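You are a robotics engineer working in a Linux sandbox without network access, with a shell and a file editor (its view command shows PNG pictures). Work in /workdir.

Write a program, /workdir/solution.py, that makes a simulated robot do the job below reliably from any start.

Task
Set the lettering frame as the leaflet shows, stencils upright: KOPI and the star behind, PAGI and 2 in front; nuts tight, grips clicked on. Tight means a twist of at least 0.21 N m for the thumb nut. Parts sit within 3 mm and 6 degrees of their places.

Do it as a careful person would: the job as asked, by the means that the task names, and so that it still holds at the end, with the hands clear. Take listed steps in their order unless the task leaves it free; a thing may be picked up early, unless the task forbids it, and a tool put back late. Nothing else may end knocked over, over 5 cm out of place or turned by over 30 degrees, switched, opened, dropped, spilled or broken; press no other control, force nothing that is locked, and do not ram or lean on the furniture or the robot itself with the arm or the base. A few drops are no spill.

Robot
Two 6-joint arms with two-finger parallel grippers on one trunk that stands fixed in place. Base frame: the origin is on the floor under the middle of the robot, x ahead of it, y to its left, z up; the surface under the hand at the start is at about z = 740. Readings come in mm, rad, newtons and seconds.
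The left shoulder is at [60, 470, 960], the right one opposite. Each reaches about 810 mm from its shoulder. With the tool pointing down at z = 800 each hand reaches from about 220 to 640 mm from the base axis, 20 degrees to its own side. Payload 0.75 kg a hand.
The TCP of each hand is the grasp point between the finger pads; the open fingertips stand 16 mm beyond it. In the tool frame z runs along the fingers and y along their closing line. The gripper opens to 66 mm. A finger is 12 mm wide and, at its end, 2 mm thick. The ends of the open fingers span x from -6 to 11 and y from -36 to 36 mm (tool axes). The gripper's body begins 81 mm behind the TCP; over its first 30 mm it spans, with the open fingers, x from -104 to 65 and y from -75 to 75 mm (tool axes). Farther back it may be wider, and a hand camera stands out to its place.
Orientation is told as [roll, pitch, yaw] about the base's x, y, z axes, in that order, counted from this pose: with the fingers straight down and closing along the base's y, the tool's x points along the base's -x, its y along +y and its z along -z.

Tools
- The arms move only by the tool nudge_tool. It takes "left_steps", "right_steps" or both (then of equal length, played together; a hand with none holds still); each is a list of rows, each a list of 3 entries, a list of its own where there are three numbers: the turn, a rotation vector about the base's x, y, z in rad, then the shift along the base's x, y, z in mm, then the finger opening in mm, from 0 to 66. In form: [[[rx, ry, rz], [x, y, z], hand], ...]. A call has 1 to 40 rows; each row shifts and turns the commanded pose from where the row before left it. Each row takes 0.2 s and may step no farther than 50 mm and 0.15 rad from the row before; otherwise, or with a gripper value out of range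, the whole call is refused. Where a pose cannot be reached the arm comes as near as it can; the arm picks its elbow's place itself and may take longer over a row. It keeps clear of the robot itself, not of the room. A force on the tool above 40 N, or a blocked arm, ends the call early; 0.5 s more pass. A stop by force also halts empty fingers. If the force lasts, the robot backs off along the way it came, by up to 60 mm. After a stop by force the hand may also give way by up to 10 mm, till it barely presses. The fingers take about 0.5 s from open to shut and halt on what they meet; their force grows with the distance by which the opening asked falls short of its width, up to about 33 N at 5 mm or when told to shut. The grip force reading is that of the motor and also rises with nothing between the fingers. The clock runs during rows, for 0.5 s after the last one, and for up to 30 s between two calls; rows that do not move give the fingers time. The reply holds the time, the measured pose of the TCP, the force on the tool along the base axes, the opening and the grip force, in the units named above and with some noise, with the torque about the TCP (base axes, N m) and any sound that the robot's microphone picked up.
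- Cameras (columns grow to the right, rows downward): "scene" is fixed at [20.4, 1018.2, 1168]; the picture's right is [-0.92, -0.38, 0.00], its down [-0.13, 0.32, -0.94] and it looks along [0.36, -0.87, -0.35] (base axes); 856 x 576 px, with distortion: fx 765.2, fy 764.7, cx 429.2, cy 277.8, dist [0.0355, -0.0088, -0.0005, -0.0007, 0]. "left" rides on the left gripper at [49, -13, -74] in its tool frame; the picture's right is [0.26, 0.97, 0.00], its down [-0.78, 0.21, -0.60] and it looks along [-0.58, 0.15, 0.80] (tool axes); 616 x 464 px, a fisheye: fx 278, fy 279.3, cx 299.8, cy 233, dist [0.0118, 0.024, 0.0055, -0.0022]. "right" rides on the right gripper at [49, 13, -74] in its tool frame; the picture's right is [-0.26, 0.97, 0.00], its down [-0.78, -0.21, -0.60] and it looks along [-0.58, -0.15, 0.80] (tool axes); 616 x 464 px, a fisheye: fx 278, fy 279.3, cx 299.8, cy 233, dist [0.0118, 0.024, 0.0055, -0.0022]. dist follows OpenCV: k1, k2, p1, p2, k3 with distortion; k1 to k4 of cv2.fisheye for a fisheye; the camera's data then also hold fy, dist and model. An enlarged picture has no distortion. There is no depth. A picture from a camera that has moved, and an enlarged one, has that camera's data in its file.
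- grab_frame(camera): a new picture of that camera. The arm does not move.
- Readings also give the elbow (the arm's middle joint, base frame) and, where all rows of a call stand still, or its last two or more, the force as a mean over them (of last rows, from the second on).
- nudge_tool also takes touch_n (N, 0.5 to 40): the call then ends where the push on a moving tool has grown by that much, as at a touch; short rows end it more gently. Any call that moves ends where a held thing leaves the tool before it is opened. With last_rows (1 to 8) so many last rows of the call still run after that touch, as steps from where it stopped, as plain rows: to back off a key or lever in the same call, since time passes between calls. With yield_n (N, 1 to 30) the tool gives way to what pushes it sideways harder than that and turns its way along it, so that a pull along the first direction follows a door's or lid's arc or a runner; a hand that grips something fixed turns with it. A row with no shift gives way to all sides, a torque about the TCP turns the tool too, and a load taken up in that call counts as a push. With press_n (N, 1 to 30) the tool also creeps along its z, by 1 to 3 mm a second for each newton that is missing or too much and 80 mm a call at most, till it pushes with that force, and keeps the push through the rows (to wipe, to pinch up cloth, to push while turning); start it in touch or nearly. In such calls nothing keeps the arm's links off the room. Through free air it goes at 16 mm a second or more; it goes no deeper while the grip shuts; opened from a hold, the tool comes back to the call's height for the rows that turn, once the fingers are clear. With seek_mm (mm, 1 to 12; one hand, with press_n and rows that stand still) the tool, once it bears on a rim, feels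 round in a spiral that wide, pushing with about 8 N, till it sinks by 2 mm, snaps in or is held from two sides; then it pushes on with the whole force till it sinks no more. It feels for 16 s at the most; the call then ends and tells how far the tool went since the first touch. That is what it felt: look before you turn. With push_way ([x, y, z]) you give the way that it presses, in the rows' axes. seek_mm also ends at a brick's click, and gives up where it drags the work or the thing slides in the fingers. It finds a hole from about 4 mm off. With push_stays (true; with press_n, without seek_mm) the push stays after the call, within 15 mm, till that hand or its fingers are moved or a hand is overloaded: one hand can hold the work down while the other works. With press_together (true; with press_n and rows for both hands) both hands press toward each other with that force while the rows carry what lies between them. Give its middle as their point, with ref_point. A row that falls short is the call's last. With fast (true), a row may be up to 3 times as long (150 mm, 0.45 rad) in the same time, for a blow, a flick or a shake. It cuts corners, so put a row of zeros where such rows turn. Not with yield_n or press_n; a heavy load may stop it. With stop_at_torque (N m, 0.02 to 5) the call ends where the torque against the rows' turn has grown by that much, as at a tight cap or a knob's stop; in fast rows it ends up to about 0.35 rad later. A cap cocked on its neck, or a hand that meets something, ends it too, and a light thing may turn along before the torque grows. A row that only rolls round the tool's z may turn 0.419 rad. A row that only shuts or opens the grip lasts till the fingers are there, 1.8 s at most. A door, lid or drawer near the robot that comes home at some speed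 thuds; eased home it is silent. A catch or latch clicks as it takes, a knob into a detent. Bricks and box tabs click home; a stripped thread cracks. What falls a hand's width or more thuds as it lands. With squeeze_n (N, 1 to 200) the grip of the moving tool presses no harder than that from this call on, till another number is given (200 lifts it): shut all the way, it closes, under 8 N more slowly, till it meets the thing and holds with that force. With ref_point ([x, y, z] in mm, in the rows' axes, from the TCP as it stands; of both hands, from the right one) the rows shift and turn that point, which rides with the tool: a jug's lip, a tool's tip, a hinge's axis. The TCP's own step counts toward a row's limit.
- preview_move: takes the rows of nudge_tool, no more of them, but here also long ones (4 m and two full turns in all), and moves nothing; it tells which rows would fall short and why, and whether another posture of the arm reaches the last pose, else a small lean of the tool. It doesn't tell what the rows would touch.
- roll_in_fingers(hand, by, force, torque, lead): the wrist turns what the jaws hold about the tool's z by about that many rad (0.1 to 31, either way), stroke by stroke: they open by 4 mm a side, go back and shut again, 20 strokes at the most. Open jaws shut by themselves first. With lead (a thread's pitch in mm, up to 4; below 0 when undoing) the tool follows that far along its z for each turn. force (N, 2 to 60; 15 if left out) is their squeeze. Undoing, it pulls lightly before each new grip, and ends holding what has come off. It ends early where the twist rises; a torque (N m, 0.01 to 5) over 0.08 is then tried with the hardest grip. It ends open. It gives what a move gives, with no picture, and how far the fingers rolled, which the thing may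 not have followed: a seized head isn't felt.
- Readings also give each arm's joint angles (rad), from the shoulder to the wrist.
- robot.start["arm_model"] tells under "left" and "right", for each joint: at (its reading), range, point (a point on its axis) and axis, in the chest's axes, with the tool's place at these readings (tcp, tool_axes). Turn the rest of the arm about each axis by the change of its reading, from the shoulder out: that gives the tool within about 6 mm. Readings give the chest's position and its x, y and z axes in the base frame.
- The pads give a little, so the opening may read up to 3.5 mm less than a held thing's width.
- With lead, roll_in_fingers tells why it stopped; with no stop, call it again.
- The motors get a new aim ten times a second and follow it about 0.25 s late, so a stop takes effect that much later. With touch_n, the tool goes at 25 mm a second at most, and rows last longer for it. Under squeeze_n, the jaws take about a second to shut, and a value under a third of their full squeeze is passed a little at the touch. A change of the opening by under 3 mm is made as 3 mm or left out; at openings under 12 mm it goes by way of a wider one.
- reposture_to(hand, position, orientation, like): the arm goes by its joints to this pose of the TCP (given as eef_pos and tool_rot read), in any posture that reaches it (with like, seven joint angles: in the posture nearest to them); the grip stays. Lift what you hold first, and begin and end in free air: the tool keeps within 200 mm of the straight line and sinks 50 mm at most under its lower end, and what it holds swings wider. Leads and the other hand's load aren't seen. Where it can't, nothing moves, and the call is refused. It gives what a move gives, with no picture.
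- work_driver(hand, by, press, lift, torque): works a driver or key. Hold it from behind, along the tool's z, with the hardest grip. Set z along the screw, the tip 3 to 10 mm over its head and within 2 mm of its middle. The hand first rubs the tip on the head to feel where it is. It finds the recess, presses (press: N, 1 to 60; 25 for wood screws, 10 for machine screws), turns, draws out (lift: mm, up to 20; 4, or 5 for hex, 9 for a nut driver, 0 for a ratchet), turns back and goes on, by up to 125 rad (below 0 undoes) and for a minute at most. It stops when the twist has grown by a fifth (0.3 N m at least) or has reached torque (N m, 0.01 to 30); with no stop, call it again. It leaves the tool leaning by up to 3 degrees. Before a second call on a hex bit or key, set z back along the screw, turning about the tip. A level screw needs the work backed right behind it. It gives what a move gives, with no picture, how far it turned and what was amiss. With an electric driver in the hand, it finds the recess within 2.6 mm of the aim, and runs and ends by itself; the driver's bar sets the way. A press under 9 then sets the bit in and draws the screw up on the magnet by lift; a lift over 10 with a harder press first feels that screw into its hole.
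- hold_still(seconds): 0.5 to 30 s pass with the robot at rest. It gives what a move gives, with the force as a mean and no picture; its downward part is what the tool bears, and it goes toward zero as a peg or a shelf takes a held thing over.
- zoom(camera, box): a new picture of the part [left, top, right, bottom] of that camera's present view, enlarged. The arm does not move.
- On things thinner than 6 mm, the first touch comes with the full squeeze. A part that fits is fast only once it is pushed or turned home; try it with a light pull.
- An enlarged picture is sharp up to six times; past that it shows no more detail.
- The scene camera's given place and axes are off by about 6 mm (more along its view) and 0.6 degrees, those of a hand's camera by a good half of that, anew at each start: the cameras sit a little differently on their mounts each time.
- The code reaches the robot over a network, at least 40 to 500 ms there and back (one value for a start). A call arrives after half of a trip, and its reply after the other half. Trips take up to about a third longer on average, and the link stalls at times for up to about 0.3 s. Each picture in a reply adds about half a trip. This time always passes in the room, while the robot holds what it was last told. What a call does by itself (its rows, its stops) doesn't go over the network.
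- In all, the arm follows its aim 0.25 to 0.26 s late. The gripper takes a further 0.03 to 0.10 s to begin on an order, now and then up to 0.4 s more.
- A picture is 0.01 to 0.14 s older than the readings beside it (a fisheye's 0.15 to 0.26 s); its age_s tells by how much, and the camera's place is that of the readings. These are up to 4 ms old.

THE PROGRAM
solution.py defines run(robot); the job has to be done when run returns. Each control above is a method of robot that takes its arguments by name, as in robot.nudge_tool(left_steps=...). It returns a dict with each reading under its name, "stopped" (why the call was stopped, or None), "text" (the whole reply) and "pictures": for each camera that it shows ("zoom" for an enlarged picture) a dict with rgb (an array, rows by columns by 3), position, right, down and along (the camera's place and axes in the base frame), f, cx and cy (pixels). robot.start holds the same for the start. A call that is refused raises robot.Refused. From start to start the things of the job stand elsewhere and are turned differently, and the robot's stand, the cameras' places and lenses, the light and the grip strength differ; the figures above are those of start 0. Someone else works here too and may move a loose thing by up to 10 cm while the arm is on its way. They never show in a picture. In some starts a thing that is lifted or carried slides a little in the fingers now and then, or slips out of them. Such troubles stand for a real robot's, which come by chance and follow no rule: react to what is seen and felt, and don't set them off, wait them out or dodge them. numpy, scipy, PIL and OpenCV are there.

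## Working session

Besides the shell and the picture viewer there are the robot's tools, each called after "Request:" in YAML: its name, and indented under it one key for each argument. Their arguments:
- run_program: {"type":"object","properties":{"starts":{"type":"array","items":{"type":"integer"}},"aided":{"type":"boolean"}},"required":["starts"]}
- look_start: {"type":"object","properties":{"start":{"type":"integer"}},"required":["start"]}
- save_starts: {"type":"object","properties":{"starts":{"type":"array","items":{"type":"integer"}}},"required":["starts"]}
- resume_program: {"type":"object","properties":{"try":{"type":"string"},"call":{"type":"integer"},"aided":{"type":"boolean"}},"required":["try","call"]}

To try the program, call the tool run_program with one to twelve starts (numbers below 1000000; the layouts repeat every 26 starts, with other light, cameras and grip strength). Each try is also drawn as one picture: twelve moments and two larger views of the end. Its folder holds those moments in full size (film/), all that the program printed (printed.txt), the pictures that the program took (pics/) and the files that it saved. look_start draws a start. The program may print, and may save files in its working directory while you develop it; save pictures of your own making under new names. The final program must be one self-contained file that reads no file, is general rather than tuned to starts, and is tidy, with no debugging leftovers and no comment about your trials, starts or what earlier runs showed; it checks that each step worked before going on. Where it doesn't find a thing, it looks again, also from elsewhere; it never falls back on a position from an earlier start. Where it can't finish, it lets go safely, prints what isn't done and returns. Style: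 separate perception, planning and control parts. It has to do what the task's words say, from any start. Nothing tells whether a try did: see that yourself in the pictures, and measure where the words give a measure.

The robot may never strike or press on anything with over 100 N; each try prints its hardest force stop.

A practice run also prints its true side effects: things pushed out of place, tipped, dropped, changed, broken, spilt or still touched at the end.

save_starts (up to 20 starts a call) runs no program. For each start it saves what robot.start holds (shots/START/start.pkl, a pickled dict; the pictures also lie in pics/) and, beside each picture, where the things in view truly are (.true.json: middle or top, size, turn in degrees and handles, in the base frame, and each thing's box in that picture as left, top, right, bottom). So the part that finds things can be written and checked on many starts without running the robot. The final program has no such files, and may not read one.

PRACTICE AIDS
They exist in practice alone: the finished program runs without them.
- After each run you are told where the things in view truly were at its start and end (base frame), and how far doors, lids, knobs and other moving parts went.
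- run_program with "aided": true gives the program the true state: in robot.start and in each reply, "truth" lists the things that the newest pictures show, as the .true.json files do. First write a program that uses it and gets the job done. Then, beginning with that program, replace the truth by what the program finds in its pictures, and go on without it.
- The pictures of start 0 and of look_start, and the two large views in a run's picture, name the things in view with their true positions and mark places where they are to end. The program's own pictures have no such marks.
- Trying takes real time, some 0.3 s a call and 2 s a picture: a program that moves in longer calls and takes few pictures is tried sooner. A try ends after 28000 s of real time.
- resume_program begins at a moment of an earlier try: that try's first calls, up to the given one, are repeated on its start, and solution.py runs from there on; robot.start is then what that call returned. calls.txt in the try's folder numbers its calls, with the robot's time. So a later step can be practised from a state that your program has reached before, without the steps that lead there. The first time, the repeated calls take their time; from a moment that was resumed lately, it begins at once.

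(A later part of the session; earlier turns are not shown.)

```bash
cd /workdir && for r in runs/03[345]_start*; do echo "== $r"; awk '/^pick plate/{f=1} f&&/CHECKPOINT/{exit} f' $r/said.txt | grep -E "seen|grip |down1|seated|TROUBLE" | cut -c1-150 | head -14; done
```

```text
== runs/033_start31
  seen 0.74 [-0.3 -0.7 -1.9] view 114
  miss [-0.2  0.7 -0.9] opening 32.5 grip force 28.6
  grip 0.85 [-0.9  0.1  0.3] [-0.1 -0.1 -0.1] view 115 True 0.8 35 [ 0.1  0.  -0. ]
  grip 0.83 [-0.2 -0.1 -0. ] [-0.   0.   0.1] view 116 True 0.87 34 [ 0.1  0.  -0. ]
  down1 [-1.6  0.6 13.5 -0.1  0.2 -0.1] [-0.3  1.1  0.8]
  seated plate 0.86 [-1.4 -1.   2.3] [0.2 0.5 0.3] slide [-89.1  13.1   3. ] view 119
== runs/033_start33
  seen 0.77 [-1.  -0.5 -0.9] view 90
  miss [0.2 0.1 0.4] opening 32.4 grip force 31.1
  grip 0.87 [-1.5  0.2 -0.1] [-0.   0.3 -0.1] view 91 True 0.95 35 [ 0. -0.  0.]
  grip 0.82 [ 0.2 -0.2  0. ] [-0. -0.  0.] view 92 False 0.8 28 [0.1 0.  0. ]
  down1 [-0.3 -0.1 13.3  0.  -0.1  0.2] [ 0.6 -0.4  1. ]
  seated plate 0.87 [-0.2 -0.9  0. ] [-0.   0.2  0.1] slide [-41.8   2.6   1.8] view 93
== runs/033_start39
  seen 0.88 [ 0.8  0.8 -0.1] view 104
  miss [-0.7  0.1 -0.6] opening 32.5 grip force 32.7
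  grip 0.89 [ 0.2  0.  -0.5] [-0.1 -0.2  0. ] view 105 True 1.0 69 [-0.2  0.1  0.1]
  grip 0.87 [-0.1  0.   0. ] [-0.  0. -0.] view 106 True 0.95 38 [-0.1  0.   0.2]
  down1 [ 1.4 -1.1 21.3 -0.4 -0.3  0.3] [-1.   1.5  6.9]
  grip 0.88 [ 0.2 -0.  -0.1] [-0.5 -0.1 -0.1] view 107 False 0.74 28 [ 0.1  0.  -0.2]
  grip 0.88 [-0.3  0.  -0. ] [-0.   0.1 -0. ] view 108 True 1.0 38 [ 0.  -0.  -0.1]
  down1 [-0.5  0.3 14.8  0.1 -0.   0.2] [ 0.7 -0.8  0.6]
  seated plate 0.92 [-0.3 -1.3  0.7] [ 0.1  0.1 -0.1] slide [ 1.2  1.  -0. ] view 109
== runs/034_start56
  seen 0.7 [ 0.2 -0.2  0.1] view 172
  miss [-1.   0.3 -1.8] opening 32.6 grip force 32.0
  grip 0.89 [ 1.3 -0.2  3.1] [-0.1 -0.1  0.1] view 173 True 1.0 60 [0. 0. 0.]
  grip 0.81 [0.  0.1 0.1] [ 0. -0.  0.] view 174 True 1.0 39 [0. 0. 0.]
  down1 [-0.3  1.1 13.9  0.1  0.1  0.1] [ 1.1 -0.5  1.1]
  seated plate 0.79 [ 0.8 -0.1  0.3] [-0.1  0.2  0. ] slide [-87.    4.3   2.4] view 176
== runs/034_start63
  seen 0.81 [ 0.3 -0.2 -0.1] view 61
  miss [-0.4  1.1 -0.5] opening 32.5 grip force 32.9
  grip 0.87 [-0.8  0.1 -0.2] [ 0.1  0.  -0.1] view 62 True 0.98 55 [-0.1 -0.1  0. ]
  grip 0.85 [ 0.5 -0.1  0.2] [-0.  -0.   0.1] view 63 False 1.0 28 [-0.1  0.  -0. ]
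  down1 [-0.9  1.2 14.7 -0.2 -0.4 -0. ] [ 0.8 -1.3  1.1]
  seated plate 0.93 [ 0.7 -0.6  3. ] [-1.4  0.2  0.1] slide [0.8 0.3 0. ] view 64
TROUBLE set_plate the plate has not sunk onto the stencils t 529.4
  seen 0.88 [ 0.  -0.6 -0.1] view 67
  miss [-1.   0.1  0.5] opening 32.5 grip force 32.4
  grip 0.9 [-1.7  0.   0.7] [-0.2  0.1  0.1] view 68 True 1.0 55 [-0.2  0.  -0. ]
  grip 0.89 [-0.2 -0.1 -0.1] [ 0. -0. -0.] view 69 False 1.0 29 [-0.  0. -0.]
  down1 [-0.9  1.2 13.  -0.   0.3 -0. ] [-0.1  0.6  0.4]
  seated plate 0.9 [-0.4  0.6  0.3] [ 0.   0.2 -0.1] slide [ 0.   0.5 -0. ] view 70
== runs/034_start72
  seen 0.91 [-0.2 -0.1 -0. ] view 60
  miss [-1.3  0.1 -0.7] opening 32.4 grip force 28.2
  grip 0.87 [-0.9  0.   2.2] [-0.1  0.1 -0.2] view 61 True 1.0 44 [-0.1  0.   0.1]
  grip 0.88 [-0.1 -0.1  0.1] [-0. -0.  0.] view 62 True 1.0 39 [-0.1  0.   0. ]
  down1 [ 1.5 -0.2 21.1 -0.2 -0.5 -0.4] [-0.9  1.8  9.9]
  grip 0.88 [ 0.1  0.  -0.1] [-0.1 -0.4  0.1] view 63 True 1.0 39 [ 0.  0. -0.]
  grip 0.88 [ 0.2 -0.   0. ] [-0. -0.  0.] view 64 True 1.0 39 [-0.   0.   0.1]
  down1 [-1.1  0.7 12.8 -0.1  0.3 -0.1] [-2.   1.5  0.2]
  seated plate 0.91 [0.  0.5 0.2] [-0.   0.1  0.1] slide [0.9 0.  0.1] view 65
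== runs/035_start55
  seen 0.79 [-4.7  2.3 -3.4] view 72
  miss [-0.1 -1.1 -0. ] opening 32.6 grip force 33.7
  grip 0.82 [-3.5 -0.3 -0.7] [-0.1  0.8 -0.4] view 73 True 0.99 69 [-0.1  0.1  0.1]
  grip 0.8 [-1.   0.1  0. ] [0.1 0.1 0. ] view 74 True 0.95 38 [ 0. -0. -0.]
  down1 [ 2.2 -0.2 21.  -0.4 -0.4  0.3] [-1.   1.9 14.4]
  grip 0.84 [-0.4  0.1 -0.1] [-0.1  0.1 -0.1] view 75 True 0.98 55 [ 0.1 -0.  -0.1]
  grip 0.82 [-0.1 -0.   0. ] [ 0. -0.  0.] view 76 True 0.97 38 [ 0.1  0.1 -0. ]
  down1 [ 0.5  1.3 20.6  0.  -0.3 -0.3] [-6.9  5.2 13.9]
  grip 0.8 [ 0.3 -0.1 -0.1] [0.2 0.5 0. ] view 77 True 0.95 56 [ 0.1 -0.  -0.2]
  grip 0.82 [ 0.1  0.  -0. ] [ 0.  0. -0.] view 78 True 0.9 35 [-0.1 -0.  -0. ]
  down1 [ 1.2  0.3 20.8 -0.4 -0.4  0.1] [-0.4  0.5 15. ]
  grip 0.84 [-0.5  0.1 -0.1] [ 0.1  0.3 -0.1] view 79 True 0.98 42 [ 0.1  0.  -0.2]
  grip 0.84 [-0.1  0.   0. ] [0. 0. 0.] view 80 True 0.95 39 [-0.1  0.   0.2]
  down1 [ 1.4  0.1 20.7 -0.4 -0.6  0.3] [-6.1  3.1 14.8]
== runs/035_start58
  seen 0.8 [ 0.5 -2.4 -0.3] view 73
  miss [ 0.5 -0.1  1.8] opening 32.6 grip force 33.2
  grip 0.91 [ 0.3 -0.1  0.3] [-0.2 -0.1 -0.1] view 74 True 1.0 73 [ 0.1  0.  -0.1]
  grip 0.9 [ 0.1 -0.   0. ] [ 0. -0. -0.] view 75 True 1.0 38 [ 0.1  0.  -0.2]
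  down1 [-0.2 -0.4 13.2  0.1 -0.2 -0. ] [-0.1 -0.5  0.7]
  seated plate 0.9 [ 0.3 -0.5  0.4] [-0.   0.1 -0.2] slide [ 0.6  0.  -0.1] view 76
== runs/035_start64
  seen 0.82 [ 0.9 -0.3 -0.4] view 83
  miss [-0.7 -0.8 -1.5] opening 32.5 grip force 33.6
  grip 0.85 [-0.2 -0.  -0.6] [-0.  -0.1  0. ] view 84 True 0.98 52 [-0.1 -0.   0.1]
  grip 0.81 [-0.8  0.1  0.1] [ 0.1  0.1 -0.1] view 85 True 0.96 44 [-0.1 -0.1  0.2]
  down1 [-1.4  1.7 13.8 -0.1 -0.2  0.1] [-1.4  1.8  0.7]
  seated plate 0.89 [ 0.7 -1.2  0.1] [ 0.1  0.3 -0. ] slide [-34.6   6.5   1.9] view 86
== runs/035_start66
  seen 0.74 [ 0.3 -0.4  0.6] view 113
  miss [1.5 0.4 0.7] opening 32.6 grip force 32.0
  grip 0.82 [-2.   0.2 -0.2] [0.1 0.3 0.2] view 114 True 0.95 56 [-0.2 -0.1  0.1]
  grip 0.76 [-0.5 -0.3  0.1] [-0.1 -0.  -0.1] view 115 True 0.95 39 [-0.1 -0.1  0.2]
  down1 [-1.2  1.2 14.  -0.1  0.3  0.1] [-1.   1.5  0.2]
  seated plate 0.9 [-0.9 -1.  -0.3] [-0.   0.1  0.2] slide [-43.4   2.5   2.1] view 116
```

```bash
cd /workdir && grep -n "CHECKPOINT" runs/035_start58/said.txt; sed -n 1,7p runs/035_start58/said.txt | cut -c1-300;  awk '/CHECKPOINT s5/{f=1} f' runs/035_start58/said.txt | cut -c1-200 | head -50; echo; grep -n -B6 -A8 "BLOCKED" runs/035_start64/said.txt | cut -c1-170 | head -70
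```

```text
7:CHECKPOINT s1 t 52.5
10:CHECKPOINT s2 t 52.5
87:CHECKPOINT s3 t 340.6
171:CHECKPOINT s4 t 659.0
182:CHECKPOINT s5 t 690.2
  [4] left NOT PLACED 0.54 36 1 [ 0.3 -0.   0.2] [ 0.  -0.1  0. ]
  found [('I', [450, -163, 760], 0), ('I', [527, -84, 760], 0), ('*', [624, -239, 760], 0), ('7', [539, -228, 760], 0), ('P', [361, -99, 760], 0), ('2', [367, -170, 760], 0), ('K', [533, -156, 760], 0), ('A', [456, -235, 760], 0), ('O', [374, -242, 760], 0), ('G', [616, -149, 760], 0), ('P', [609, -
  found [('plate', [434, 488, 766], 0)] of ['plate']
  found [('grip', [337, -22, 765], 82), ('grip', [261, 281, 753], 83)] of ['grip', 'grip']
  found [('nut', [337, 250, 760], 0), ('nut', [305, 96, 761], 2), ('nut', [274, 221, 754], 90), ('nut', [343, 156, 760], 0)] of ['nut', 'nut', 'nut', 'nut']
DONE finding the frame and the parts
CHECKPOINT s1 t 52.5
CHECKPOINT s5 t 690.2
pick nut [305.4  96.9 761.2] left 27.5 [-104  -35   -1] skew 0 cost 4.9 last True t 690.2
  seen 0.77 [-0.7 -0.4  0.2] view 77
  miss [ 1.1 -0.6  1.6] opening 26.6 grip force 32.8
  grip 0.67 [ 0.7  0.  -0.1] [-0.4  2.9  0.7] view 78 True 0.95 169
  post 0.63 [0. 0. 0.]
  BLOCKED [ 1.6 -2.5  6.9 -0.3 -0.4 -0. ]
TROUBLE set_nut the hand was stopped t 717.2
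   ['heard: thud'] t 728.1
pick nut [303.9  98.4 763.9] left 27.5 [ 76 -37   1] skew 0 cost 5.0 last True t 728.1
  seen 0.04 [0. 0. 0.] view 80
TROUBLE set_nut the part is not where it was t 736.9
  found [('nut', [459, -98, 762], 169)] of ['nut']
pick nut [337.  250.9 760.3] left 27.5 [-107  -38    0] skew 0 cost 5.0 last True t 750.0
  seen 0.8 [-0.2 -0.6  0.6] view 84
  miss [0.7 0.5 0.2] opening 26.6 grip force 33.6
  grip 0.74 [-1.   0.   0.7] [ 0.3  0.8 -0.2] view 85 True 0.94 153
  post 0.64 [-0.2 -0.2  0. ]
  tap [ 0.4 -5.5] [ 0.7 -5.5  9.6] [ 3.2 -8.   0.5] [-4.9  5.1  5. ]
  tap [-0.2  0. ] [-1.2  1.4 10. ] [-1.6  0.7 -1.6] [-7.2  5.8  9.1]
  tap [ 0.2 -0.2] [-0.8  1.2  6.5] [ 0.1  0.1 -5.6] [-1.4  1.5  5.1]
  nut turned [-0.1 -0.2  0. ] [ 5.6 -4.3 -2.2] felt [-0.4  0.  -0.1]
  SURPRISE [-0.8  0.9 -2.1 -0.2  0.6 -5.2]
swing left 40 90
  sighted [83.3 79.5] [-1.1 -0.6  1.   0.2 -0.7  0.3] change [-1.8  0.1  0. ] view 86 True slide [ 0.2  0.3 -0.3]
  stroke  -3  93 w26.6 h46.84 miss [-0.6  1.1 -2.1] felt [-0.9 -0.1] F [-8.9  5.4  2.8] Mz 0.19 t 811.4
  stroke   0  90 w26.6 h46.53 miss [-0.6  0.  -1.6] felt [-1.3 -0.1] F [-10.4   6.1   3.6] Mz 0.13 t 822.7
  stroke  -0  91 w26.6 h46.21 miss [-1.1  0.2 -1.1] felt [-2.  -0.1] F [-12.8   8.3   5.7] Mz 0.14 t 833.8
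  stroke   0  90 w26.6 h45.90 miss [-2.1 -1.6 -1.1] felt [-3.3 -0. ] F [-9.9  4.4  4.6] Mz 0.15 t 845.7
  sighted [87.3 80.6] [-1.3 -0.3  0.7  0.1 -0.5  1. ] change [-3.  -1.1  0. ] view 87 True slide [-2.6  0.8 -1.1]
  stroke   0  90 w26.6 h45.59 miss [0.3 0.7 0.4] felt [-1.1 -0.1] F [-9.7  6.5  4.1] Mz 0.11 t 858.0
  stroke   0  90 w26.6 h45.28 miss [-0.3 -1.4  1.5] felt [-1.1 -0. ] F [-11.1   7.2   5.2] Mz 0.13 t 868.0
  stroke   0  90 w26.6 h44.96 miss [-0.3 -1.3  0.6] felt [-1.4 -0.2] F [-10.6   6.7   4.3] Mz 0.14 t 879.3
  stroke   0  91 w26.6 h44.65 miss [-0.3 -1.2  0.9] felt [-1.7 -0.4] F [-13.3   9.2   6.9] Mz 0.11 t 891.0
  sighted [80.1 74.5] [-1.6 -0.3  0.5  0.  -0.5  0.6] change [-1.6 -0.5  0. ] view 88 True slide [-3.6  0.9 -1.3]
  stroke   0  90 w27.0 h44.34 miss [-0.4  0.2 -1.5] felt [-1.7 -0.1] F [-11.8   7.4   4. ] Mz 0.15 t 902.8
  stroke   1  89 w26.6 h44.02 miss [-0.2  1.1 -3.3] felt [-2.1 -0.1] F [-13.    8.4   3.9] Mz 0.13 t 915.0
  stroke   0  90 w27.0 h43.71 miss [-0.2 -0.3 -0.7] felt [-2.4 -0. ] F [-11.4   7.8   4.8] Mz 0.13 t 926.5
  stroke   0  90 w27.0 h43.40 miss [-0.4 -0.1 -1.2] felt [-2.6 -0.1] F [-11.8   7.4   4.5] Mz 0.14 t 937.5
  sighted [82.4 77.7] [-2.  -0.8  0.6  0.1 -0.5 -0.2] change [-1.3 -0.5  0. ] view 89 True slide [-4.8  1.7 -1.7]
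  stroke   1  90 w26.6 h43.09 miss [-0.7 -0.3  0.1] felt [-1.8 -0.6] F [-12.2   7.5   5.2] Mz 0.13 t 950.1
  stroke   0  90 w26.6 h42.78 miss [-0.4 -1.3  1.1] felt [-2.2 -1. ] F [-10.8   7.    4.5] Mz 0.14 t 962.3
  stroke  -0  91 w26.6 h42.46 miss [-0.6 -1.2 -0.3] felt [-2.7 -1.3] F [-12.7   7.6   5. ] Mz 0.18 t 973.2
  stroke   1  90 w27.0 h42.15 miss [-0.7 -1.1 -0.6] felt [-3.3 -1.6] F [-12.8   8.3   5.8] Mz 0.12 t 983.5
  sighted [80.6 72.7] [-1.9 -0.7  0.7  0.  -0.4 -0.3] change [-1.7 -0.7  0. ] view 90 True slide [-6.   1.6 -2.5]
  dragged [ 5.3  4.2  0.   0.  -0.   0.1] [-15.9  14.4   5.1] 26.6
  dragged [ 1.6  4.3  0.   0.  -0.   0.4] [-12.7   9.6   3.9] 26.6
  dragged [ 1.5  4.2  0.   0.  -0.   0.4] [-3.4 -2.1 -1.4] 26.6
  dragged [ 1.5  4.1  0.   0.  -0.   0.6] [ 2.4 -7.3 -1.7] 26.6
  sighted [80.7 76.6] [-1.4 -1.1  0.7  0.2 -0.2 -3.4] change [0.3 0.  0. ] view 91 True slide [-2.  -4.6  1.1]

200-  down2 [ 0.5  0.1  1.2 -0.1 -0.2  0.3] [-6.4  5.5  5.6]
201-  seated plate 0.89 [ 0.7 -1.2  0.1] [ 0.1  0.3 -0. ] slide [-34.6   6.5   1.9] view 86
202-DONE the clamp plate
203-CHECKPOINT s5 t 716.6
204-pick nut [393.5 137.9 760.5] right 27.5 [-135  -45    0] skew 0 cost 6.5 last True t 716.6
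205-  seen 0.83 [ 0.5 -0.1  0.3] view 87
206:  BLOCKED [ 0.8  2.2  6.9  1.1 -0.4  0. ]
207-TROUBLE set_nut the hand was stopped t 732.9
208-pick nut [394.  137.8 760.8] right 27.5 [45 45  0] skew 0 cost 7.3 last True t 744.3
209-  seen 0.85 [-0.3 -0.4  0.4] view 89
210-  miss [ 0.1 -0.5 -0. ] opening 26.8 grip force 33.2
211-  SURPRISE [-0.   0.3  7.3  0.9 -0.4 -0.2]
212-  swivels [49.5 17.3 43.9 19.4 22.6 22.  17.9]
213-  grip 0.5 [0.1 0.1 0.3] [-0.6 -0.6  0.8] view 90 True 0.79 152
214-  post 0.61 [-1.  -1.4  0. ]
--
216-  tap [1. 1.] [-0.8 -1.2  9.2] [ 0.7  0.6 -5. ] [-11.4  -9.6   7.5]
217-  nut turned [-0.1  0.4  0.1] [-10.5 -12.4   4.1] felt [-0.4 -0.6  0.3]
218-  SURPRISE [-3.4 -2.  -6.4  0.3  0.4  0.1]
219-swing right 35 45
220-  SURPRISE [ 4.8  6.5 13.6  0.7 -1.   0.1]
221-  sighted [68.1 58.8] [-0.7 -1.   0.6  0.4 -0.5  0.2] change [-0.6 -0.9  0. ] view 91 True slide [-35.1   7.    2. ]
222:  BLOCKED [ 2.7  0.8  7.9  0.5 -0.5 -0.1]
223-TROUBLE set_nut the hand was stopped t 787.2
224-  nut seen [84.4 52.5 83.6 49.5 84.2 54.9] [-0.2 -0.4 -0.1 -0.8 -0.3 -1.2] view 93 slide [-34.    6.4   1.7]
225-swing right 35 45
226-  sighted [85.5 85.6] [-0.9 -0.9  0.4  0.3 -0.3  0.1] change [-1.  -0.5  0. ] view 94 True slide [-35.1   6.5   2.2]
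227-  SURPRISE [ 2.7  3.9  3.6  0.2 -0.   0.1]
228-  dragged [-0.7 -2.4 -0.  -0.   0.  -0.2] [15.7 12.9 -5. ] 26.9
229-  sighted [73.4 67.2] [-1.  -0.9  0.4  0.4 -0.5  1.9] change [-1.1 -0.2  0. ] view 95 True slide [-37.9   3.6  -0.5]
230-  stroke  14  31 w26.8 h47.03 miss [-0.1  0.5  1. ] felt [-1.3 -1.1] F [-11.2  -9.8   7.1] Mz 0.07 t 818.7
```

```bash
cd /workdir && cat src/g_plan.py src/f_room.py
```

```text
# =====================================================================================
# Planning: grips and transfers
# =====================================================================================

PAD_CELLS = np.array([(x, 0, z) for x in np.arange(-0.6, 8, 2) for z in np.arange(1, 16, 2)])
FINGER_ROOM = 8.0                    # the opening beyond a part's width that a plan makes sure of
HOP_COST = 3.0
SKEWS = np.array([12, -12, 24, -24]) * DEG       # how far off square the fingers may come down on a stencil
SKEW_ROOM = 20.0                     # how much wider that makes it, for each rad
SHORTFALL = 62.0                     # how far beyond an upright hand's reach a tilted one still sets a stencil well
LONGEST_PULL = 95                    # how far the frame can come toward the robot on its board
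NUT_HOLD, NUT_OPENING = 2.7, 39.0    # where over its middle a nut is held, and the opening between two strokes


class Handling:
    """The ways to hold one kind of part, and the ways to put it down for a new grip."""

    def __init__(self, faces, spins, rests, widest_tilt=180, lever_cost=0.01, care=1):
        """Each face: the tool's yaw, the width, the face's half length and span of z, and where to hold it.

        Care tells how much more an upright tool counts where the part is fitted.
        """
        rows, self.care = [], care
        for yaw, width, half, (low, high), alongs, heights in faces:
            for tilt, along, z in itertools.product(np.arange(-widest_tilt, widest_tilt, 7.5) * DEG, alongs, heights):
                axes, direction = tool_axes(yaw * DEG, tilt), heading(yaw * DEG)
                grip = pose(direction * along + Z * z - axes @ PAD, axes)
                pad = apply(grip, PAD_CELLS)
                area = 4 * np.sum((np.abs(pad @ direction) < half) & (pad[:, 2] > low) & (pad[:, 2] < high))
                if area > 35:
                    rows.append((grip, width, max(90 - area, 0) / 40 + lever_cost * abs(along), along == 0))
        self.grips, self.widths, self.costs, self.central = (np.array(column) for column in zip(*rows))
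        self.spins = np.array([flat_pose(0, 0, 0, 2 * np.pi * k / spins) for k in range(spins)])
        self.rests = [(turn(Z * 2 * np.pi * k / count) @ rotation, cost)
                      for rotation, count, cost in rests for k in range(count)]


HANDLING = {
    STENCIL: Handling([(yaw, 40, 26, (-6, 8), (0, 10, -10, 19, -19), (-4.5, 0, 3.5, 6)) for yaw in (0, 180)]
                      + [(yaw, 52, 20, (-6, 8), (0, 12, -12), (-4.5, 0, 3.5, 6)) for yaw in (90, 270)], 1,
                      [(np.eye(3), 16, 0), (turn(X * 90 * DEG), 8, 1), (turn(X * -90 * DEG), 8, 1)]),
    PLATE: Handling([(yaw, 33, 100, (-5, 5), (0, 20, -20, 40, -40), (1.5,)) for yaw in (90, 270)], 2, [], 53, 0.03),
    NUT: Handling([(0, 27.5, 5.7, (-2.6, 8), (0,), (NUT_HOLD,))], 8,
                  [(np.eye(3), 3, 0), (turn(Y * 90 * DEG), 12, 1)]
                  + [(turn(Y * tip * DEG), 12, tip / 40) for tip in (10, 20)]),
    KNOB: Handling([(0, 27.5, 6, (3, 16), (0,), (9,))], 24,
                   [(np.eye(3), 1, 0), (turn(Y * 83 * DEG), 12, 1), (turn(Y * np.pi), 1, 1)], care=6)}


def centred(grip, planned):
    """The grip once the closing fingers have centred the part and squared it to the pads, as in the plan."""
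    pad = apply(grip, PAD)
    grip = swung(grip, pad, np.cross(grip[:3, 1], planned[:3, 1]))
    return moved(grip, planned[:3, 1] * ((planned[:3, 3] - pad) @ planned[:3, 1]))


class Hop:
    """One pick and place: the arm, the grip and the tool's two poses; last if it ends at the goal.

    The closing fingers turn the part by the skew.
    """

    def __init__(self, part, side, grip, width, pick, skew, place, last, cost):
        self.part, self.side, self.grip, self.width = part, side, grip, width
        self.pick, self.skew, self.place, self.last, self.cost = pick, skew, place, last, cost

    @property
    def rest(self):
        """The part's pose at the end."""
        return self.place @ inverse(self.grip)

    @property
    def ground(self):
        return apply(self.rest, self.part.shape.corners)[:, 2].min()


class Planner:
    """Finds how a part gets to a goal: in one grip, or by way of the board with a new grip or the other arm."""

    def __init__(self, part, room, reaches):
        self.part, self.room, self.reaches, self.handling = part, room, reaches, HANDLING[part.shape]

    def tools(self, T):
        """The tool's poses, by spin and grip, on a part at this pose."""
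        if self.part.shape is KNOB and abs(T[2, 2]) < 0.95:
            T = T @ flat_pose(0, 0, 0, np.arctan2(T[2, 1], T[2, 0]))
        return (T @ self.handling.spins)[:, None] @ self.handling.grips

    @staticmethod
    def posture_costs(tools):
        """Upright tools are best; a camera that is tipped down sees less."""
        tilt, lean = np.arccos(np.clip(-tools[..., 2, 2], -1, 1)), np.arcsin(np.minimum(np.abs(tools[..., 2, 1]), 1))
        cost = (0.9 + 0.4 * (tools[..., 2, 0] < 0)) * (tilt / (45 * DEG)) ** 2 + 1.5 * (lean / (20 * DEG)) ** 2
        return np.where((tilt > 56 * DEG) | (lean > 24 * DEG), np.inf, cost)

    def room_costs(self, tools, widths):
        costs = np.zeros(len(tools))
        for width in np.unique(widths):
            side, under = self.room.margins(tools[widths == width], width + FINGER_ROOM)
            costs[widths == width] = (np.where(side > 0, np.interp(side, (1, 2, 4, 6), (1.5, 0.8, 0.25, 0)), np.inf)
                                      + 0.1 * np.maximum(4 - under, 0))
        return costs

    def costs(self, T, turns=(0,), rough=False, care=1, wider=0.0):
        """What each tool on a part at this pose costs, by arm, spin and grip.

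        The hand must also be able to turn the part about the vertical by each of the turns.
        A rough cost takes no account of what stands nearby.
        """
        tools = self.tools(T)
        posture = self.posture_costs(tools)
        spin, grip = np.nonzero(np.isfinite(posture))
        worst = np.zeros((len(self.reaches), len(grip)))
        for angle in turns:
            turned = swung(np.eye(4), T[:3, 3], Z * angle) @ tools[spin, grip]
            cost = np.array([reach.strain(turned) for reach in self.reaches])
            if not rough:
                open_to = np.isfinite(cost + worst).any(0)
                cost[:, open_to] += self.room_costs(turned[open_to], self.handling.widths[grip[open_to]] + wider)
            worst = np.maximum(worst, cost)
        costs = np.full((len(self.reaches),) + posture.shape, np.inf)
        costs[:, spin, grip] = worst + care * posture[spin, grip]
        return costs

    def stops(self, goal, count):
        """Poses on the board, at so many spots toward a goal, at which the part may be put down; with their costs."""
        shape, spots = self.part.shape, []
        for x, y, z, spare in self.room.free_spots(0.6 * shape.radius + 8, 90):
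            way = norm((x, y) - self.part.at[:2]) + norm((x, y) - goal[:2])
            spots.append((way / 700 + max(25 - spare, 0) / 40, x, y, z))
        stays_upright = shape is STENCIL and self.part.T[2, 2] > 0.5
        stops = [(pose((x, y, z - (shape.corners @ R[2]).min()), R), cost + extra)
                 for cost, x, y, z in sorted(spots)[:count] for R, extra in self.handling.rests
                 if not (stays_upright and extra)]
        return [(T, cost) for T, cost in stops if self.fits(T, 2)]

    def fits(self, T, level):
        """Whether the part has this level of margin around it at a pose."""
        return self.room.depth(apply(T, PART_SKINS[self.part.shape]), level) < 0.5

    def stores(self, bench):
        """Poses at which the part may stand till it is needed: on the board to the left, or else on the table before it."""
        on_board = [(T, cost) for T, cost in self.stops(apply(bench, (-170, 200, 0)), 8) if T[2, 2] > 0.999]
        height = TABLE_Z - BOARD_Z - self.part.shape.corners[:, 2].min()
        on_table = [bench @ pose((BOARD_X[0] - 20, y, height)) for y in range(-120, 241, 60)]
        return on_board + [(T, 1.5) for T in on_table if self.fits(T, 1)]

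    def picks(self, shun):
        """The tools that may pick the part up, their costs by arm, and each spin's skew.

        Grips like those of the hops to shun cost more.
        """
        T = self.part.T
        tools, costs = self.tools(T), self.costs(T)
        skews = np.zeros(len(tools))
        if self.part.shape is STENCIL and T[2, 2] > 0.98 and (costs + self.handling.costs).min() > 2:
            for skew in SKEWS:
                turned = T @ flat_pose(0, 0, 0, skew)
                cost = self.costs(turned, wider=SKEW_ROOM * abs(skew)) + np.where(self.handling.central, 4 * abs(skew), np.inf)
                tools, costs, skews = np.r_[tools, self.tools(turned)], np.hstack([costs, cost]), np.r_[skews, skew]
        for hop in shun:
            if norm(hop.pick[:3, 3] - self.part.at) < 60:
                costs[HANDS.index(hop.side)] += 1.5 * (np.abs(tools[..., :3, :3] - hop.pick[:3, :3]).max((-1, -2)) < 0.25)
        return tools, costs, skews

    def plan(self, goals, turns, shun, spots):
        """The first hop toward the cheapest of the goals, which are pairs of pose and cost; None if there is none.

        So many spots are considered for putting the part down on the way.
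        """
        handling = self.handling
        tools, picks, skews = self.picks(shun)
        start = picks.min(1) + handling.costs + HOP_COST
        if not goals or not np.isfinite(start.min()):
            return None
        places = [T for T, _ in goals]
        tables = [self.costs(T, turns, care=handling.care) + cost for T, cost in goals]
        ends = np.array([table.min(1) for table in tables])
        checked = set(range(len(goals)))
        if (start + ends).min() > HOP_COST + 2.5:
            stops = self.stops(goals[0][0][:3, 3], spots)
            places += [T for T, _ in stops]
            ends = np.concatenate([ends] + [self.costs(T, rough=True).min(1)[None] + cost / 2 for T, cost in stops])
        while True:
            # What is left to pay once the part lies at each place; nothing at a goal.
            left = np.where(np.arange(len(places)) < len(goals), 0, np.inf)
            for _ in range(3):
                onward = (ends + left[:, None, None]).min(0) + handling.costs + HOP_COST
                left[len(goals):] = (ends[len(goals):] + onward).min((1, 2), initial=np.inf)
            path, held = [], start
            while not path or path[-1][0] >= len(goals):
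                total = held + ends + left[:, None, None]
                if not np.isfinite(total.min()) or len(path) > 4:
                    return None
                path.append((*np.unravel_index(total.argmin(), total.shape), total.min()))
                held = ends[path[-1][0]] + handling.costs + HOP_COST
            unchecked = {step[0] for step in path} - checked
            if not unchecked:
                break
            for index in unchecked:
                ends[index] = self.costs(places[index]).min(1) + stops[index - len(goals)][1] / 2
            checked |= unchecked
        index, arm, grip, cost = path[0]
        table = tables[index] if index < len(goals) else self.costs(places[index])
        spin = picks[arm, :, grip].argmin()
        return Hop(self.part, HANDS[arm], handling.grips[grip], handling.widths[grip], tools[spin, grip], skews[spin],
                   self.tools(places[index])[table[arm, :, grip].argmin(), grip], index < len(goals), cost)


def easiest(reaches, room, tools, opening, onward=np.eye(4)):
    """The side and the best of these tool poses; None if none is free and within reach, also when moved onward."""
    costs = np.array([reach.strain(tools) + reach.strain(onward @ tools) for reach in reaches]) + Planner.posture_costs(tools)
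    open_to = np.flatnonzero(np.isfinite(costs).any(0))
    if len(open_to):
        costs[:, open_to[room.margins(tools[open_to], opening)[0] < 1]] = np.inf
    arm, index = np.unravel_index(costs.argmin(), costs.shape)
    return (reaches[arm].side, tools[index]) if np.isfinite(costs.min()) else None


def poking_tools(point):
    """Poses of the shut hand in which its lowest fingertip is at this point."""
    tips, tools = hand_skin(0)[0], []
    for yaw, tilt in itertools.product(np.arange(0, 360, 15) * DEG, np.arange(-45, 46, 7.5) * DEG):
        turned = tips @ tool_axes(yaw, tilt).T
        lowest = turned[turned[:, 2] < turned[:, 2].min() + 0.3]
        tools.append(pose(point - (lowest.min(0) + lowest.max(0)) / 2, tool_axes(yaw, tilt)))
    return np.array(tools)


def rail_tools(frame, height):
    """Poses of a hand that holds the middle of the frame's front rail, or of the plate's, at this height."""
    axes = [tool_axes(yaw * DEG, tilt * DEG) for yaw in (90, 270) for tilt in range(-40, 41, 5)]
    return frame @ np.array([pose(np.array([-75.5, 0, height]) - R @ PAD, R) for R in axes])


def needed_pull(frame, reaches):
    """How far the frame has to come toward the robot for its back row to be within easy reach."""
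    pockets = [frame @ pose((ROW_X, k * PITCH, FRAME_TOP), TOOL_DOWN) for k in range(-2, 3)]

    def shortfall(pull):
        return max(min(-reach.spare(moved(pocket, -pull * frame[:3, 0])) for reach in reaches) for pocket in pockets)

    say('shortfall',shortfall(0)) #DEV
    return next((pull for pull in range(0, LONGEST_PULL, 5) if shortfall(pull) < SHORTFALL + (0 if pull else 12)), LONGEST_PULL)


def swept_zone(frame, pull):
    """What has to be free to pull the frame so far: its way, the finger's, and a corner for handing stencils over."""
    spans = [((-97 - pull, 100), (-160, 160)), ((-30 - pull, 30), (-200, 200)),
             ((-120 - pull, 0), (-25, 25)), ((BOARD_X[0], 0), (-220, 0))]
    return Body(Shape([box(xs, ys, (0, 30), UNKNOWN) for xs, ys in spans], 200), frame)


def sighting_pose(reach, over, mount, load, grip, tip):
    """The pose nearest to the one over a post from which the hand's camera sees its tip past the load."""
    ring = tip + np.array([6.5 * heading(k * FLAT) - Z * depth for k in range(8) for depth in (0, 5)])
    choices = []
    for shift in range(0, 51, 5):
        tool = moved(over, -shift * unit(over[:3, 0] * (1, 1, 0)))
        eye = (tool @ mount)[:3, 3]
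        depth = cast(hand_bodies(tool, 27) + [Body(load, tool @ inverse(grip))], eye, unit(ring - eye))[0]
        if not shift or np.isfinite(reach.strain(tool)):
            choices.append((np.isfinite(depth).sum(), shift, tool))
    return min(choices, key=lambda choice: choice[:2])[2]


class Swing:
    """How a hand turns a nut on its stud: with this tilt, from the first yaw clockwise through the span."""

    def __init__(self, side, tilt, first, span, cost):
        self.side, self.tilt, self.first, self.span, self.cost = side, tilt, first, span, cost

    def tool(self, middle, angle):
        """The tool on a nut with this middle, so far into the stroke."""
        axes = tool_axes(self.first - angle, self.tilt)
        return pose(middle + Z * NUT_HOLD - axes @ PAD, axes)


def plan_swing(middle, reaches, room=None):
    """The best swing for a nut with this middle; None if no hand can turn it by one flat."""
    best, step = None, FLAT / 6
    for reach, tilt in itertools.product(reaches, np.arange(-40, 56, 5) * DEG):
        swing = Swing(reach.side, tilt, 0, 0, 0)
        tools = np.array([swing.tool(middle, k * step) for k in range(48)])
        costs = reach.strain(tools, 6) + Planner.posture_costs(tools)
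        if room and np.isfinite(costs).any():
            costs[room.margins(tools, NUT_OPENING)[0] < 2] = np.inf
        for flats in (1, 2, 3, 4):
            windows = np.array([np.roll(costs, -k) for k in range(6 * flats + 1)])
            total = windows.max(0) + 0.1 * windows.mean(0) + 2 / flats
            if total.min() < (best.cost if best else np.inf):
                best = Swing(reach.side, tilt, -total.argmin() * step, flats * FLAT, total.min())
    return best


def dragged(frame, point, shift):
    """About where the frame gets to when it is dragged by one point."""
    lever = (point - frame[:3, 3]) * (1, 1, 0)
    return moved(swung(frame, point, Z * np.cross(lever, shift)[2] / (100 ** 2 + lever @ lever)), shift)


def axis_shift(before, after, centre):
    """How far a nut's axis lies from this centre, by the tool's poses before and after a stroke.

    The axis is the one point that the stroke has left in its place; it also lies midway between the pads.
    """
    step, across = after @ inverse(before), before[:2, 1]
    slopes = np.r_[(np.eye(3) - step[:3, :3])[:2, :2], [across], 1.2 * np.eye(2)]
    misses = np.r_[(apply(step, centre) - centre)[:2], across @ (before[:3, 3] - centre)[:2], 0, 0]
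    return np.linalg.lstsq(slopes, misses, rcond=None)[0]


# =====================================================================================
# Planning: free room and routes
# =====================================================================================

MARGINS = (1, 2, 4, 6, 9, 12)
MAP_CORNER, MAP_SIZE = np.array([100.0, -700.0]), (850, 1500)


def skin(solids, spacing):
    """Points strewn over the faces of solids."""
    points = []
    for solid in solids:
        for a, b, c in solid.corners[ConvexHull(solid.corners).simplices]:
            count = int(max(norm(a - b), norm(b - c), norm(c - a)) / spacing) + 1
            points += [(a * i + b * j + c * (count - i - j)) / count
                       for i in range(count + 1) for j in range(count + 1 - i)]
    points = np.array(points)
    return points[np.unique(np.round(points / (0.7 * spacing)), axis=0, return_index=True)[1]]


TIP_SKIN = np.r_[skin(FINGERTIPS[1].solids, 4), FINGERTIPS[1].corners]
ROOT_SKIN = np.r_[skin(FINGER_ROOTS[1].solids, 12), FINGER_ROOTS[1].corners]
BLOCK_SKIN = np.vstack([skin(HAND_BLOCKS, 14)] + [block.corners for block in HAND_BLOCKS])
PART_SKINS = {shape: np.r_[skin(shape.solids, 6), shape.corners] for shape in (STENCIL, PLATE, NUT, KNOB)}


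def hand_skin(opening):
    """Points on the fingertips, and on the rest of the hand."""
    tips, roots = (np.vstack([(points + Y * opening / 2) * (1, s, 1) for s in (1, -1)])
                   for points in (TIP_SKIN, ROOT_SKIN))
    return tips, np.r_[roots, BLOCK_SKIN]


def map_cells(points):
    cells = (points[..., :2] - MAP_CORNER + 0.5).astype(np.int32)
    return np.clip(cells[..., 0], 0, MAP_SIZE[0] - 1), np.clip(cells[..., 1], 0, MAP_SIZE[1] - 1)


def raise_map(heights, body):
    """Enters a body's upper surface in a height map of 1 mm cells."""
    for solid in body.shape.solids:
        rows, columns = map_cells(apply(body.T, solid.corners))
        x, y = np.ogrid[rows.min():rows.max() + 1, columns.min():columns.max() + 1]
        top, bottom = np.full((x.size, y.size), np.inf, np.float32), np.float32(-np.inf)
        for a, b, c, d in (solid.planes @ inverse(body.T)):
            level = -(a * (x + MAP_CORNER[0]) + b * (y + MAP_CORNER[1]) + d).astype(np.float32)
            if c > -1e-4:
                top = np.minimum(top, level / np.float32(max(c, 1e-4)))
            else:
                bottom = np.maximum(bottom, level / np.float32(c))
        heights[x, y] = np.maximum(heights[x, y], np.where(top > np.maximum(bottom, 600), top, 0))


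def height_map(bodies):
    heights = np.full(MAP_SIZE, TABLE_Z, np.float32)
    for body in bodies:
        raise_map(heights, body)
    return heights


class Room:
    """Height maps of the scene, widened by each of the margins."""

    def __init__(self, scene, *more):
        self.heights = height_map(scene.bodies + scene.kept_free + list(more))
        self.widened = [cv2.dilate(self.heights, cv2.getStructuringElement(cv2.MORPH_ELLIPSE, (2 * m + 1,) * 2))
                        for m in MARGINS]

    def depth(self, points, level):
        """How far the points (or each set of them) reach under the map of this level of margin."""
        return (self.widened[level][map_cells(points)] - points[..., 2]).max(-1)

    def margins(self, tools, opening):
        """For each tool: its fingertips' side room (0 if none; the hand needs more), and the room under them."""
        tips, rest = (np.float32(points) @ np.float32(tools[:, :3, :3]).swapaxes(1, 2) + np.float32(tools[:, None, :3, 3])
                      for points in hand_skin(opening))
        side, free = np.zeros(len(tools)), np.arange(len(tools))
        for level in range(len(MARGINS) - 2):
            free = free[self.depth(tips[free], level) < 0.5]
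            free = free[self.depth(rest[free], level + 2) < -MARGINS[level + 1]]
            side[free] = MARGINS[level]
        return side, -self.depth(tips, 0)

    def rise(self, tool, points, headroom):
        """How far a tool has to go up to give its points this headroom and the widest margin."""
        return max(self.depth(apply(tool, points), -1) + headroom, 0)

    def free_spots(self, radius, count):
        """So many spots on the board, spread out, that have this much room around them; each with its spare room."""
        clear, inside = (cv2.distanceTransform(free.astype(np.uint8), cv2.DIST_L2, 5)
                         for free in (~ndimage.binary_fill_holes(self.heights > BOARD_Z + 1), self.heights > BOARD_Z - 1))
        room = np.minimum(clear, inside) * (inside > 24)
        spots = []
        while len(spots) < count and room.max() > radius:
            row, column = np.unravel_index(np.minimum(room, radius + 25).argmax(), room.shape)
            spots.append(np.r_[MAP_CORNER + (row, column), BOARD_Z, room[row, column] - radius])
            cv2.circle(room, (int(column), int(row)), 32, 0, -1)
        return np.array(spots).reshape(-1, 4)


class Reach:
    """What one arm can reach, by its calibration."""

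    def __init__(self, calibration, side):
        self.side, self.chain = side, calibration.chains[side]
        self.to_arm = inverse(calibration.foot(side))
        stretched = self.chain.forward(np.array([0.6, 1.0, 0.7, 0, 1, 0]))[1]
        self.errors = calibration.joint_errors(side, stretched)

    def spare(self, tool):
        return self.chain.spare_reach(self.to_arm @ tool, self.errors)

    def strain(self, tool, least=4.0):
        """0 for an easy pose, more toward the arm's limits, infinite beyond them; also for arrays of poses."""
        spare, wrist = self.spare(tool), self.chain.spare_turn(self.to_arm @ tool)
        return np.where((spare < least) | (spare > 380) | (wrist < 0.08), np.inf,
                        np.maximum(1 - spare / 45, 0) + np.maximum(1 - wrist / 0.4, 0))


def route(chain, room, start, end, points, headroom=14):
    """Poses from start to end that keep the tool's points over everything on the way."""
    first, last = tool_angles(start), tool_angles(end)
    for angles, T in ((first, start), (last, end)):
        angles[0] = chain.azimuth(T) + wrap(angles[0] - chain.azimuth(T))
    wrists = [apply(T, chain.wrist_in_tool) for T in (start, end)]
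    poses = []
    for share in np.linspace(0, 1, int(max(norm(wrists[1] - wrists[0]) / 15, norm(last - first) / 0.08)) + 2):
        axes = tool_axes(*(first + share * (last - first)))
        position = wrists[0] + share * (wrists[1] - wrists[0]) - axes @ chain.wrist_in_tool
        poses.append(pose((*position[:2], start[2, 3] + share * (end[2, 3] - start[2, 3])), axes))
    heights = np.array([T[2, 3] + room.rise(T, points, headroom) for T in poses])
    steps = np.abs(np.subtract.outer(*[np.arange(len(poses))] * 2))
    for T, height in zip(poses, (heights - 10 * np.maximum(steps - 1, 0)).max(1)):
        T[2, 3] = height
    return poses + [end]


def lookout(reach, room, mount, point, distance, direction, yaw=None):
    """A pose from which the hand's camera sees the point beside the fingers, looking about this way."""
    ray = unit(mount[:3, :3] @ (0, -0.4, 1))
    azimuth = np.arctan2(*(point - reach.chain.shoulder)[1::-1])
    points = np.vstack(hand_skin(66))
    best, least = None, np.inf
    for heading_angle, tilt in itertools.product(azimuth + np.arange(-90, 91, 15) * DEG, np.arange(-30, 46, 7.5) * DEG):
        axes = tool_axes(heading_angle, tilt)
        tool = pose(point - axes @ (mount[:3, 3] + ray * distance), axes)
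        cost = 3 * norm(axes @ ray - unit(direction)) + 0.3 * abs(wrap(heading_angle - (azimuth if yaw is None else yaw)))
        if cost < least:
            cost += reach.strain(tool, 15)
        if cost < least and not room.rise(tool, points, 15):
            best, least = tool, cost
    return best
```

```bash
cd /workdir && cat dev/al.py; cat dev/lib.py | head -60; cat dev/sum.sh; cat src/z_dev.py
```

```text
exec(open('/workdir/dev/lib.py').read())
run=sorted(_g.glob(f'/workdir/runs/{sys.argv[1]}*'))[-1];L=pickle.load(open(run+'/log.pkl','rb'))['A']
st=pickle.load(open('/workdir/shots/0/start.pkl','rb'));cal,sc,si=rig0(st)
np.set_printoptions(precision=1)
for e in L:
    if float(sys.argv[2])<=e['t']<=float(sys.argv[3]):
        ch=cal.chains[e['side']]
        print('%.1f'%e['t'],e['side'][0],e['n'],e['reading'][:3,3],angs(e['reading']),'lag',gap(e['aim'],e['reading'])*[1,1,1,57,57,57],'q',np.array2string(ch.solve(e['reading']),precision=2),'sp %.0f'%ch.spare_reach(e['reading'],np.zeros(6)),'F',e['force'],e['opening'],e.get('err',np.zeros(3))[:3],e['stopped'] or '')
import sys,glob,json,pickle,time
from PIL import Image
for f in sorted(glob.glob('/workdir/src/*.py')):
    exec(compile(open(f).read(),f,'exec'))
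np.set_printoptions(precision=2,suppress=True,linewidth=170)
def load(path):
    d=json.load(open(path.replace('.png','.json')))
    d['rgb']=np.array(Image.open(path).convert('RGB'))
    return d
def save(im,f='/workdir/dev/a.png'): Image.fromarray(im).save(f)
def hcat(L):
    h=max(a.shape[0] for a in L);return np.hstack([np.pad(a,((0,h-a.shape[0]),(0,0),(0,0))) for a in L])
def vcat(L):
    w=max(a.shape[1] for a in L);return np.vstack([np.pad(a,((0,0),(0,w-a.shape[1]),(0,0))) for a in L])
def tile(L,n): return vcat([hcat(L[i:i+n]) for i in range(0,len(L),n)])
def draw(view,outlines,k=2,crop=None,text=None,gam=1):
    im=cv2.resize(view.rgb,None,fx=k,fy=k,interpolation=cv2.INTER_CUBIC)
    if gam!=1: im=(255*(im/255.)**gam).astype(np.uint8)
    for o in outlines:
        if o.view is not view or not len(o): continue
        for p,f,m in zip(o.pixels(),o.found,o.misses()):
            q=(p+.5)*k-.5
            cv2.circle(im,(int(q[0]*16),int(q[1]*16)),16,(0,255,0) if f and abs(m)<1.3 else (255,0,255) if f else (255,255,0),-1,cv2.LINE_AA,4)
    if crop: im=np.ascontiguousarray(im[int(max(0,crop[1])*k):int(crop[3]*k),int(max(0,crop[0])*k):int(crop[2]*k)])
    if text: cv2.putText(im,text,(3,14),0,.5,(255,255,0))
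    return im
def mount(h):
    s=1 if h=='right' else -1
    R=np.array([[-.26*s,.97,0],[-.78,-.21*s,-.6],[-.58,-.15*s,.8]]).T
    u,_,v=np.linalg.svd(R);return pose((49,13*s,-74),u@v)
DOWN0=np.diag([-1.,1,-1])
def toolpose(r,h): return pose(r[h+'_eef_pos'],Rotation.from_euler('xyz',r[h+'_tool_rot']).as_matrix()@DOWN0)
OFF={0:(0,0),1:(0,0),2:(-50,0),3:(0,50),4:(100,-100),5:(100,-50),6:(0,0),7:(50,-50),8:(0,-50),9:(0,-100),10:(0,50),11:(0,-100),12:(50,-50),13:(50,50),14:(50,-50),15:(0,0),16:(0,50),17:(0,-100),18:(0,0),19:(0,-100),20:(0,50),21:(0,0),22:(0,0),23:(0,0),24:(50,-50),25:(50,50)}
def truth0(s):
    T={}
    for c in ['scene','left','right']:
        for t in json.load(open(f'/workdir/shots/{s%26}/pics/000_{c}.true.json'))['things']:
            T[(t['name'],tuple(t['centre']))]=t
    return list(T.values())
def scene0(s,F=(501,160)):
    ox,oy=OFF[s%26]
    T=flat_pose(F[0]+ox,F[1]+oy,752)
    B=[Body(FRAME,T,'frame'),Body(BENCH,T.copy(),'bench'),Body(PLATE,flat_pose(471+ox,485+oy,765,np.pi/2),'plate')]
    B+=[Body(STENCIL,flat_pose(*t['centre'],np.radians(t['yaw']+90)),t['name']) for t in truth0(s) if 'stencil' in t['name']]
    return B
def rig0(st):
    ch={h:Kinematics(st['arm_model'][h],np.array(st['chest position'])) for h in HANDS}
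    M={h:inverse(toolpose(st,h))@View(st['pictures'][h]).told for h in HANDS}
    cal=Calibration(ch,M);sc=Scene();return cal,sc,Sight(cal,sc)
def replay(run):
    L=pickle.load(open(f'runs/{run}/log.pkl','rb'));st=L[0]['start'];cal,sc,si=rig0(st)
    v=si.view(st['pictures']['left'],'left',66);si.fit_mount(v);assert si.find_frame(v)
    si.fit_mount(si.view(st['pictures']['right'],'right',66));V=[]
    for e in L[1:]:
        if 'pic' not in e: continue
        v=si.view(e['pic'],e['h'],e['opening']);si.fit_mount(v);ok=si.find_frame(v) if e['first'] else si.localise(v)
        v.ok=ok;v.rel=inverse(sc.frame.T)@v.T;V.append(v)
    for v in V: si.localise(v,learn=False)
    return cal,sc,si,V
import glob as _g
for d in "$@"; do echo == $d; grep -E "TROUBLE|TIGHTENED|heard|DONE|stopped|FELL|BLOCK|swivel" /workdir/runs/$d/said.txt | sed -e 's/TIGHTENED \([0-9.]*\) by \([-0-9]*\) slips \([0-9]\).*/T\1,\2,\3/; s/TROUBLE /!/; s/DONE.*/#/; s/the //g' | cut -c1-110 | paste -sd'|' | sed 's/  */ /g'; done
def say(*a): #DEV
    with np.printoptions(precision=1,suppress=True,linewidth=200): SAID.append(' '.join(str(x) for x in a)) #DEV
def angs(T): return (tool_angles(T)/DEG).round().astype(int) #DEV
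SAID=[];VLOG=[] #DEV
def logview(j,v): #DEV
    d={k:getattr(v,k,None) for k in ('T','told','side','opening','grip','placed','share','count','step','reading','chi')};d.update(load=v.load and v.load.name,frame=j.scene.frame.T.copy(),bench=j.scene.bench.T.copy(),carried=[b.T for b in v.carried],t=j.link.readings['time'],parts=[(b.name,b.T.copy()) for b in j.scene.parts],clamped=j.scene.frame.shape is not FRAME);VLOG.append(d) #DEV
    if not v.placed and v.count>25 or v.chi>25: say('  [%d]'%(len(VLOG)-1),v.side,'ok' if v.placed else 'NOT PLACED',round(v.share,2),v.count,round(v.chi),v.step[:3],v.step[3:6]/DEG) #DEV
```

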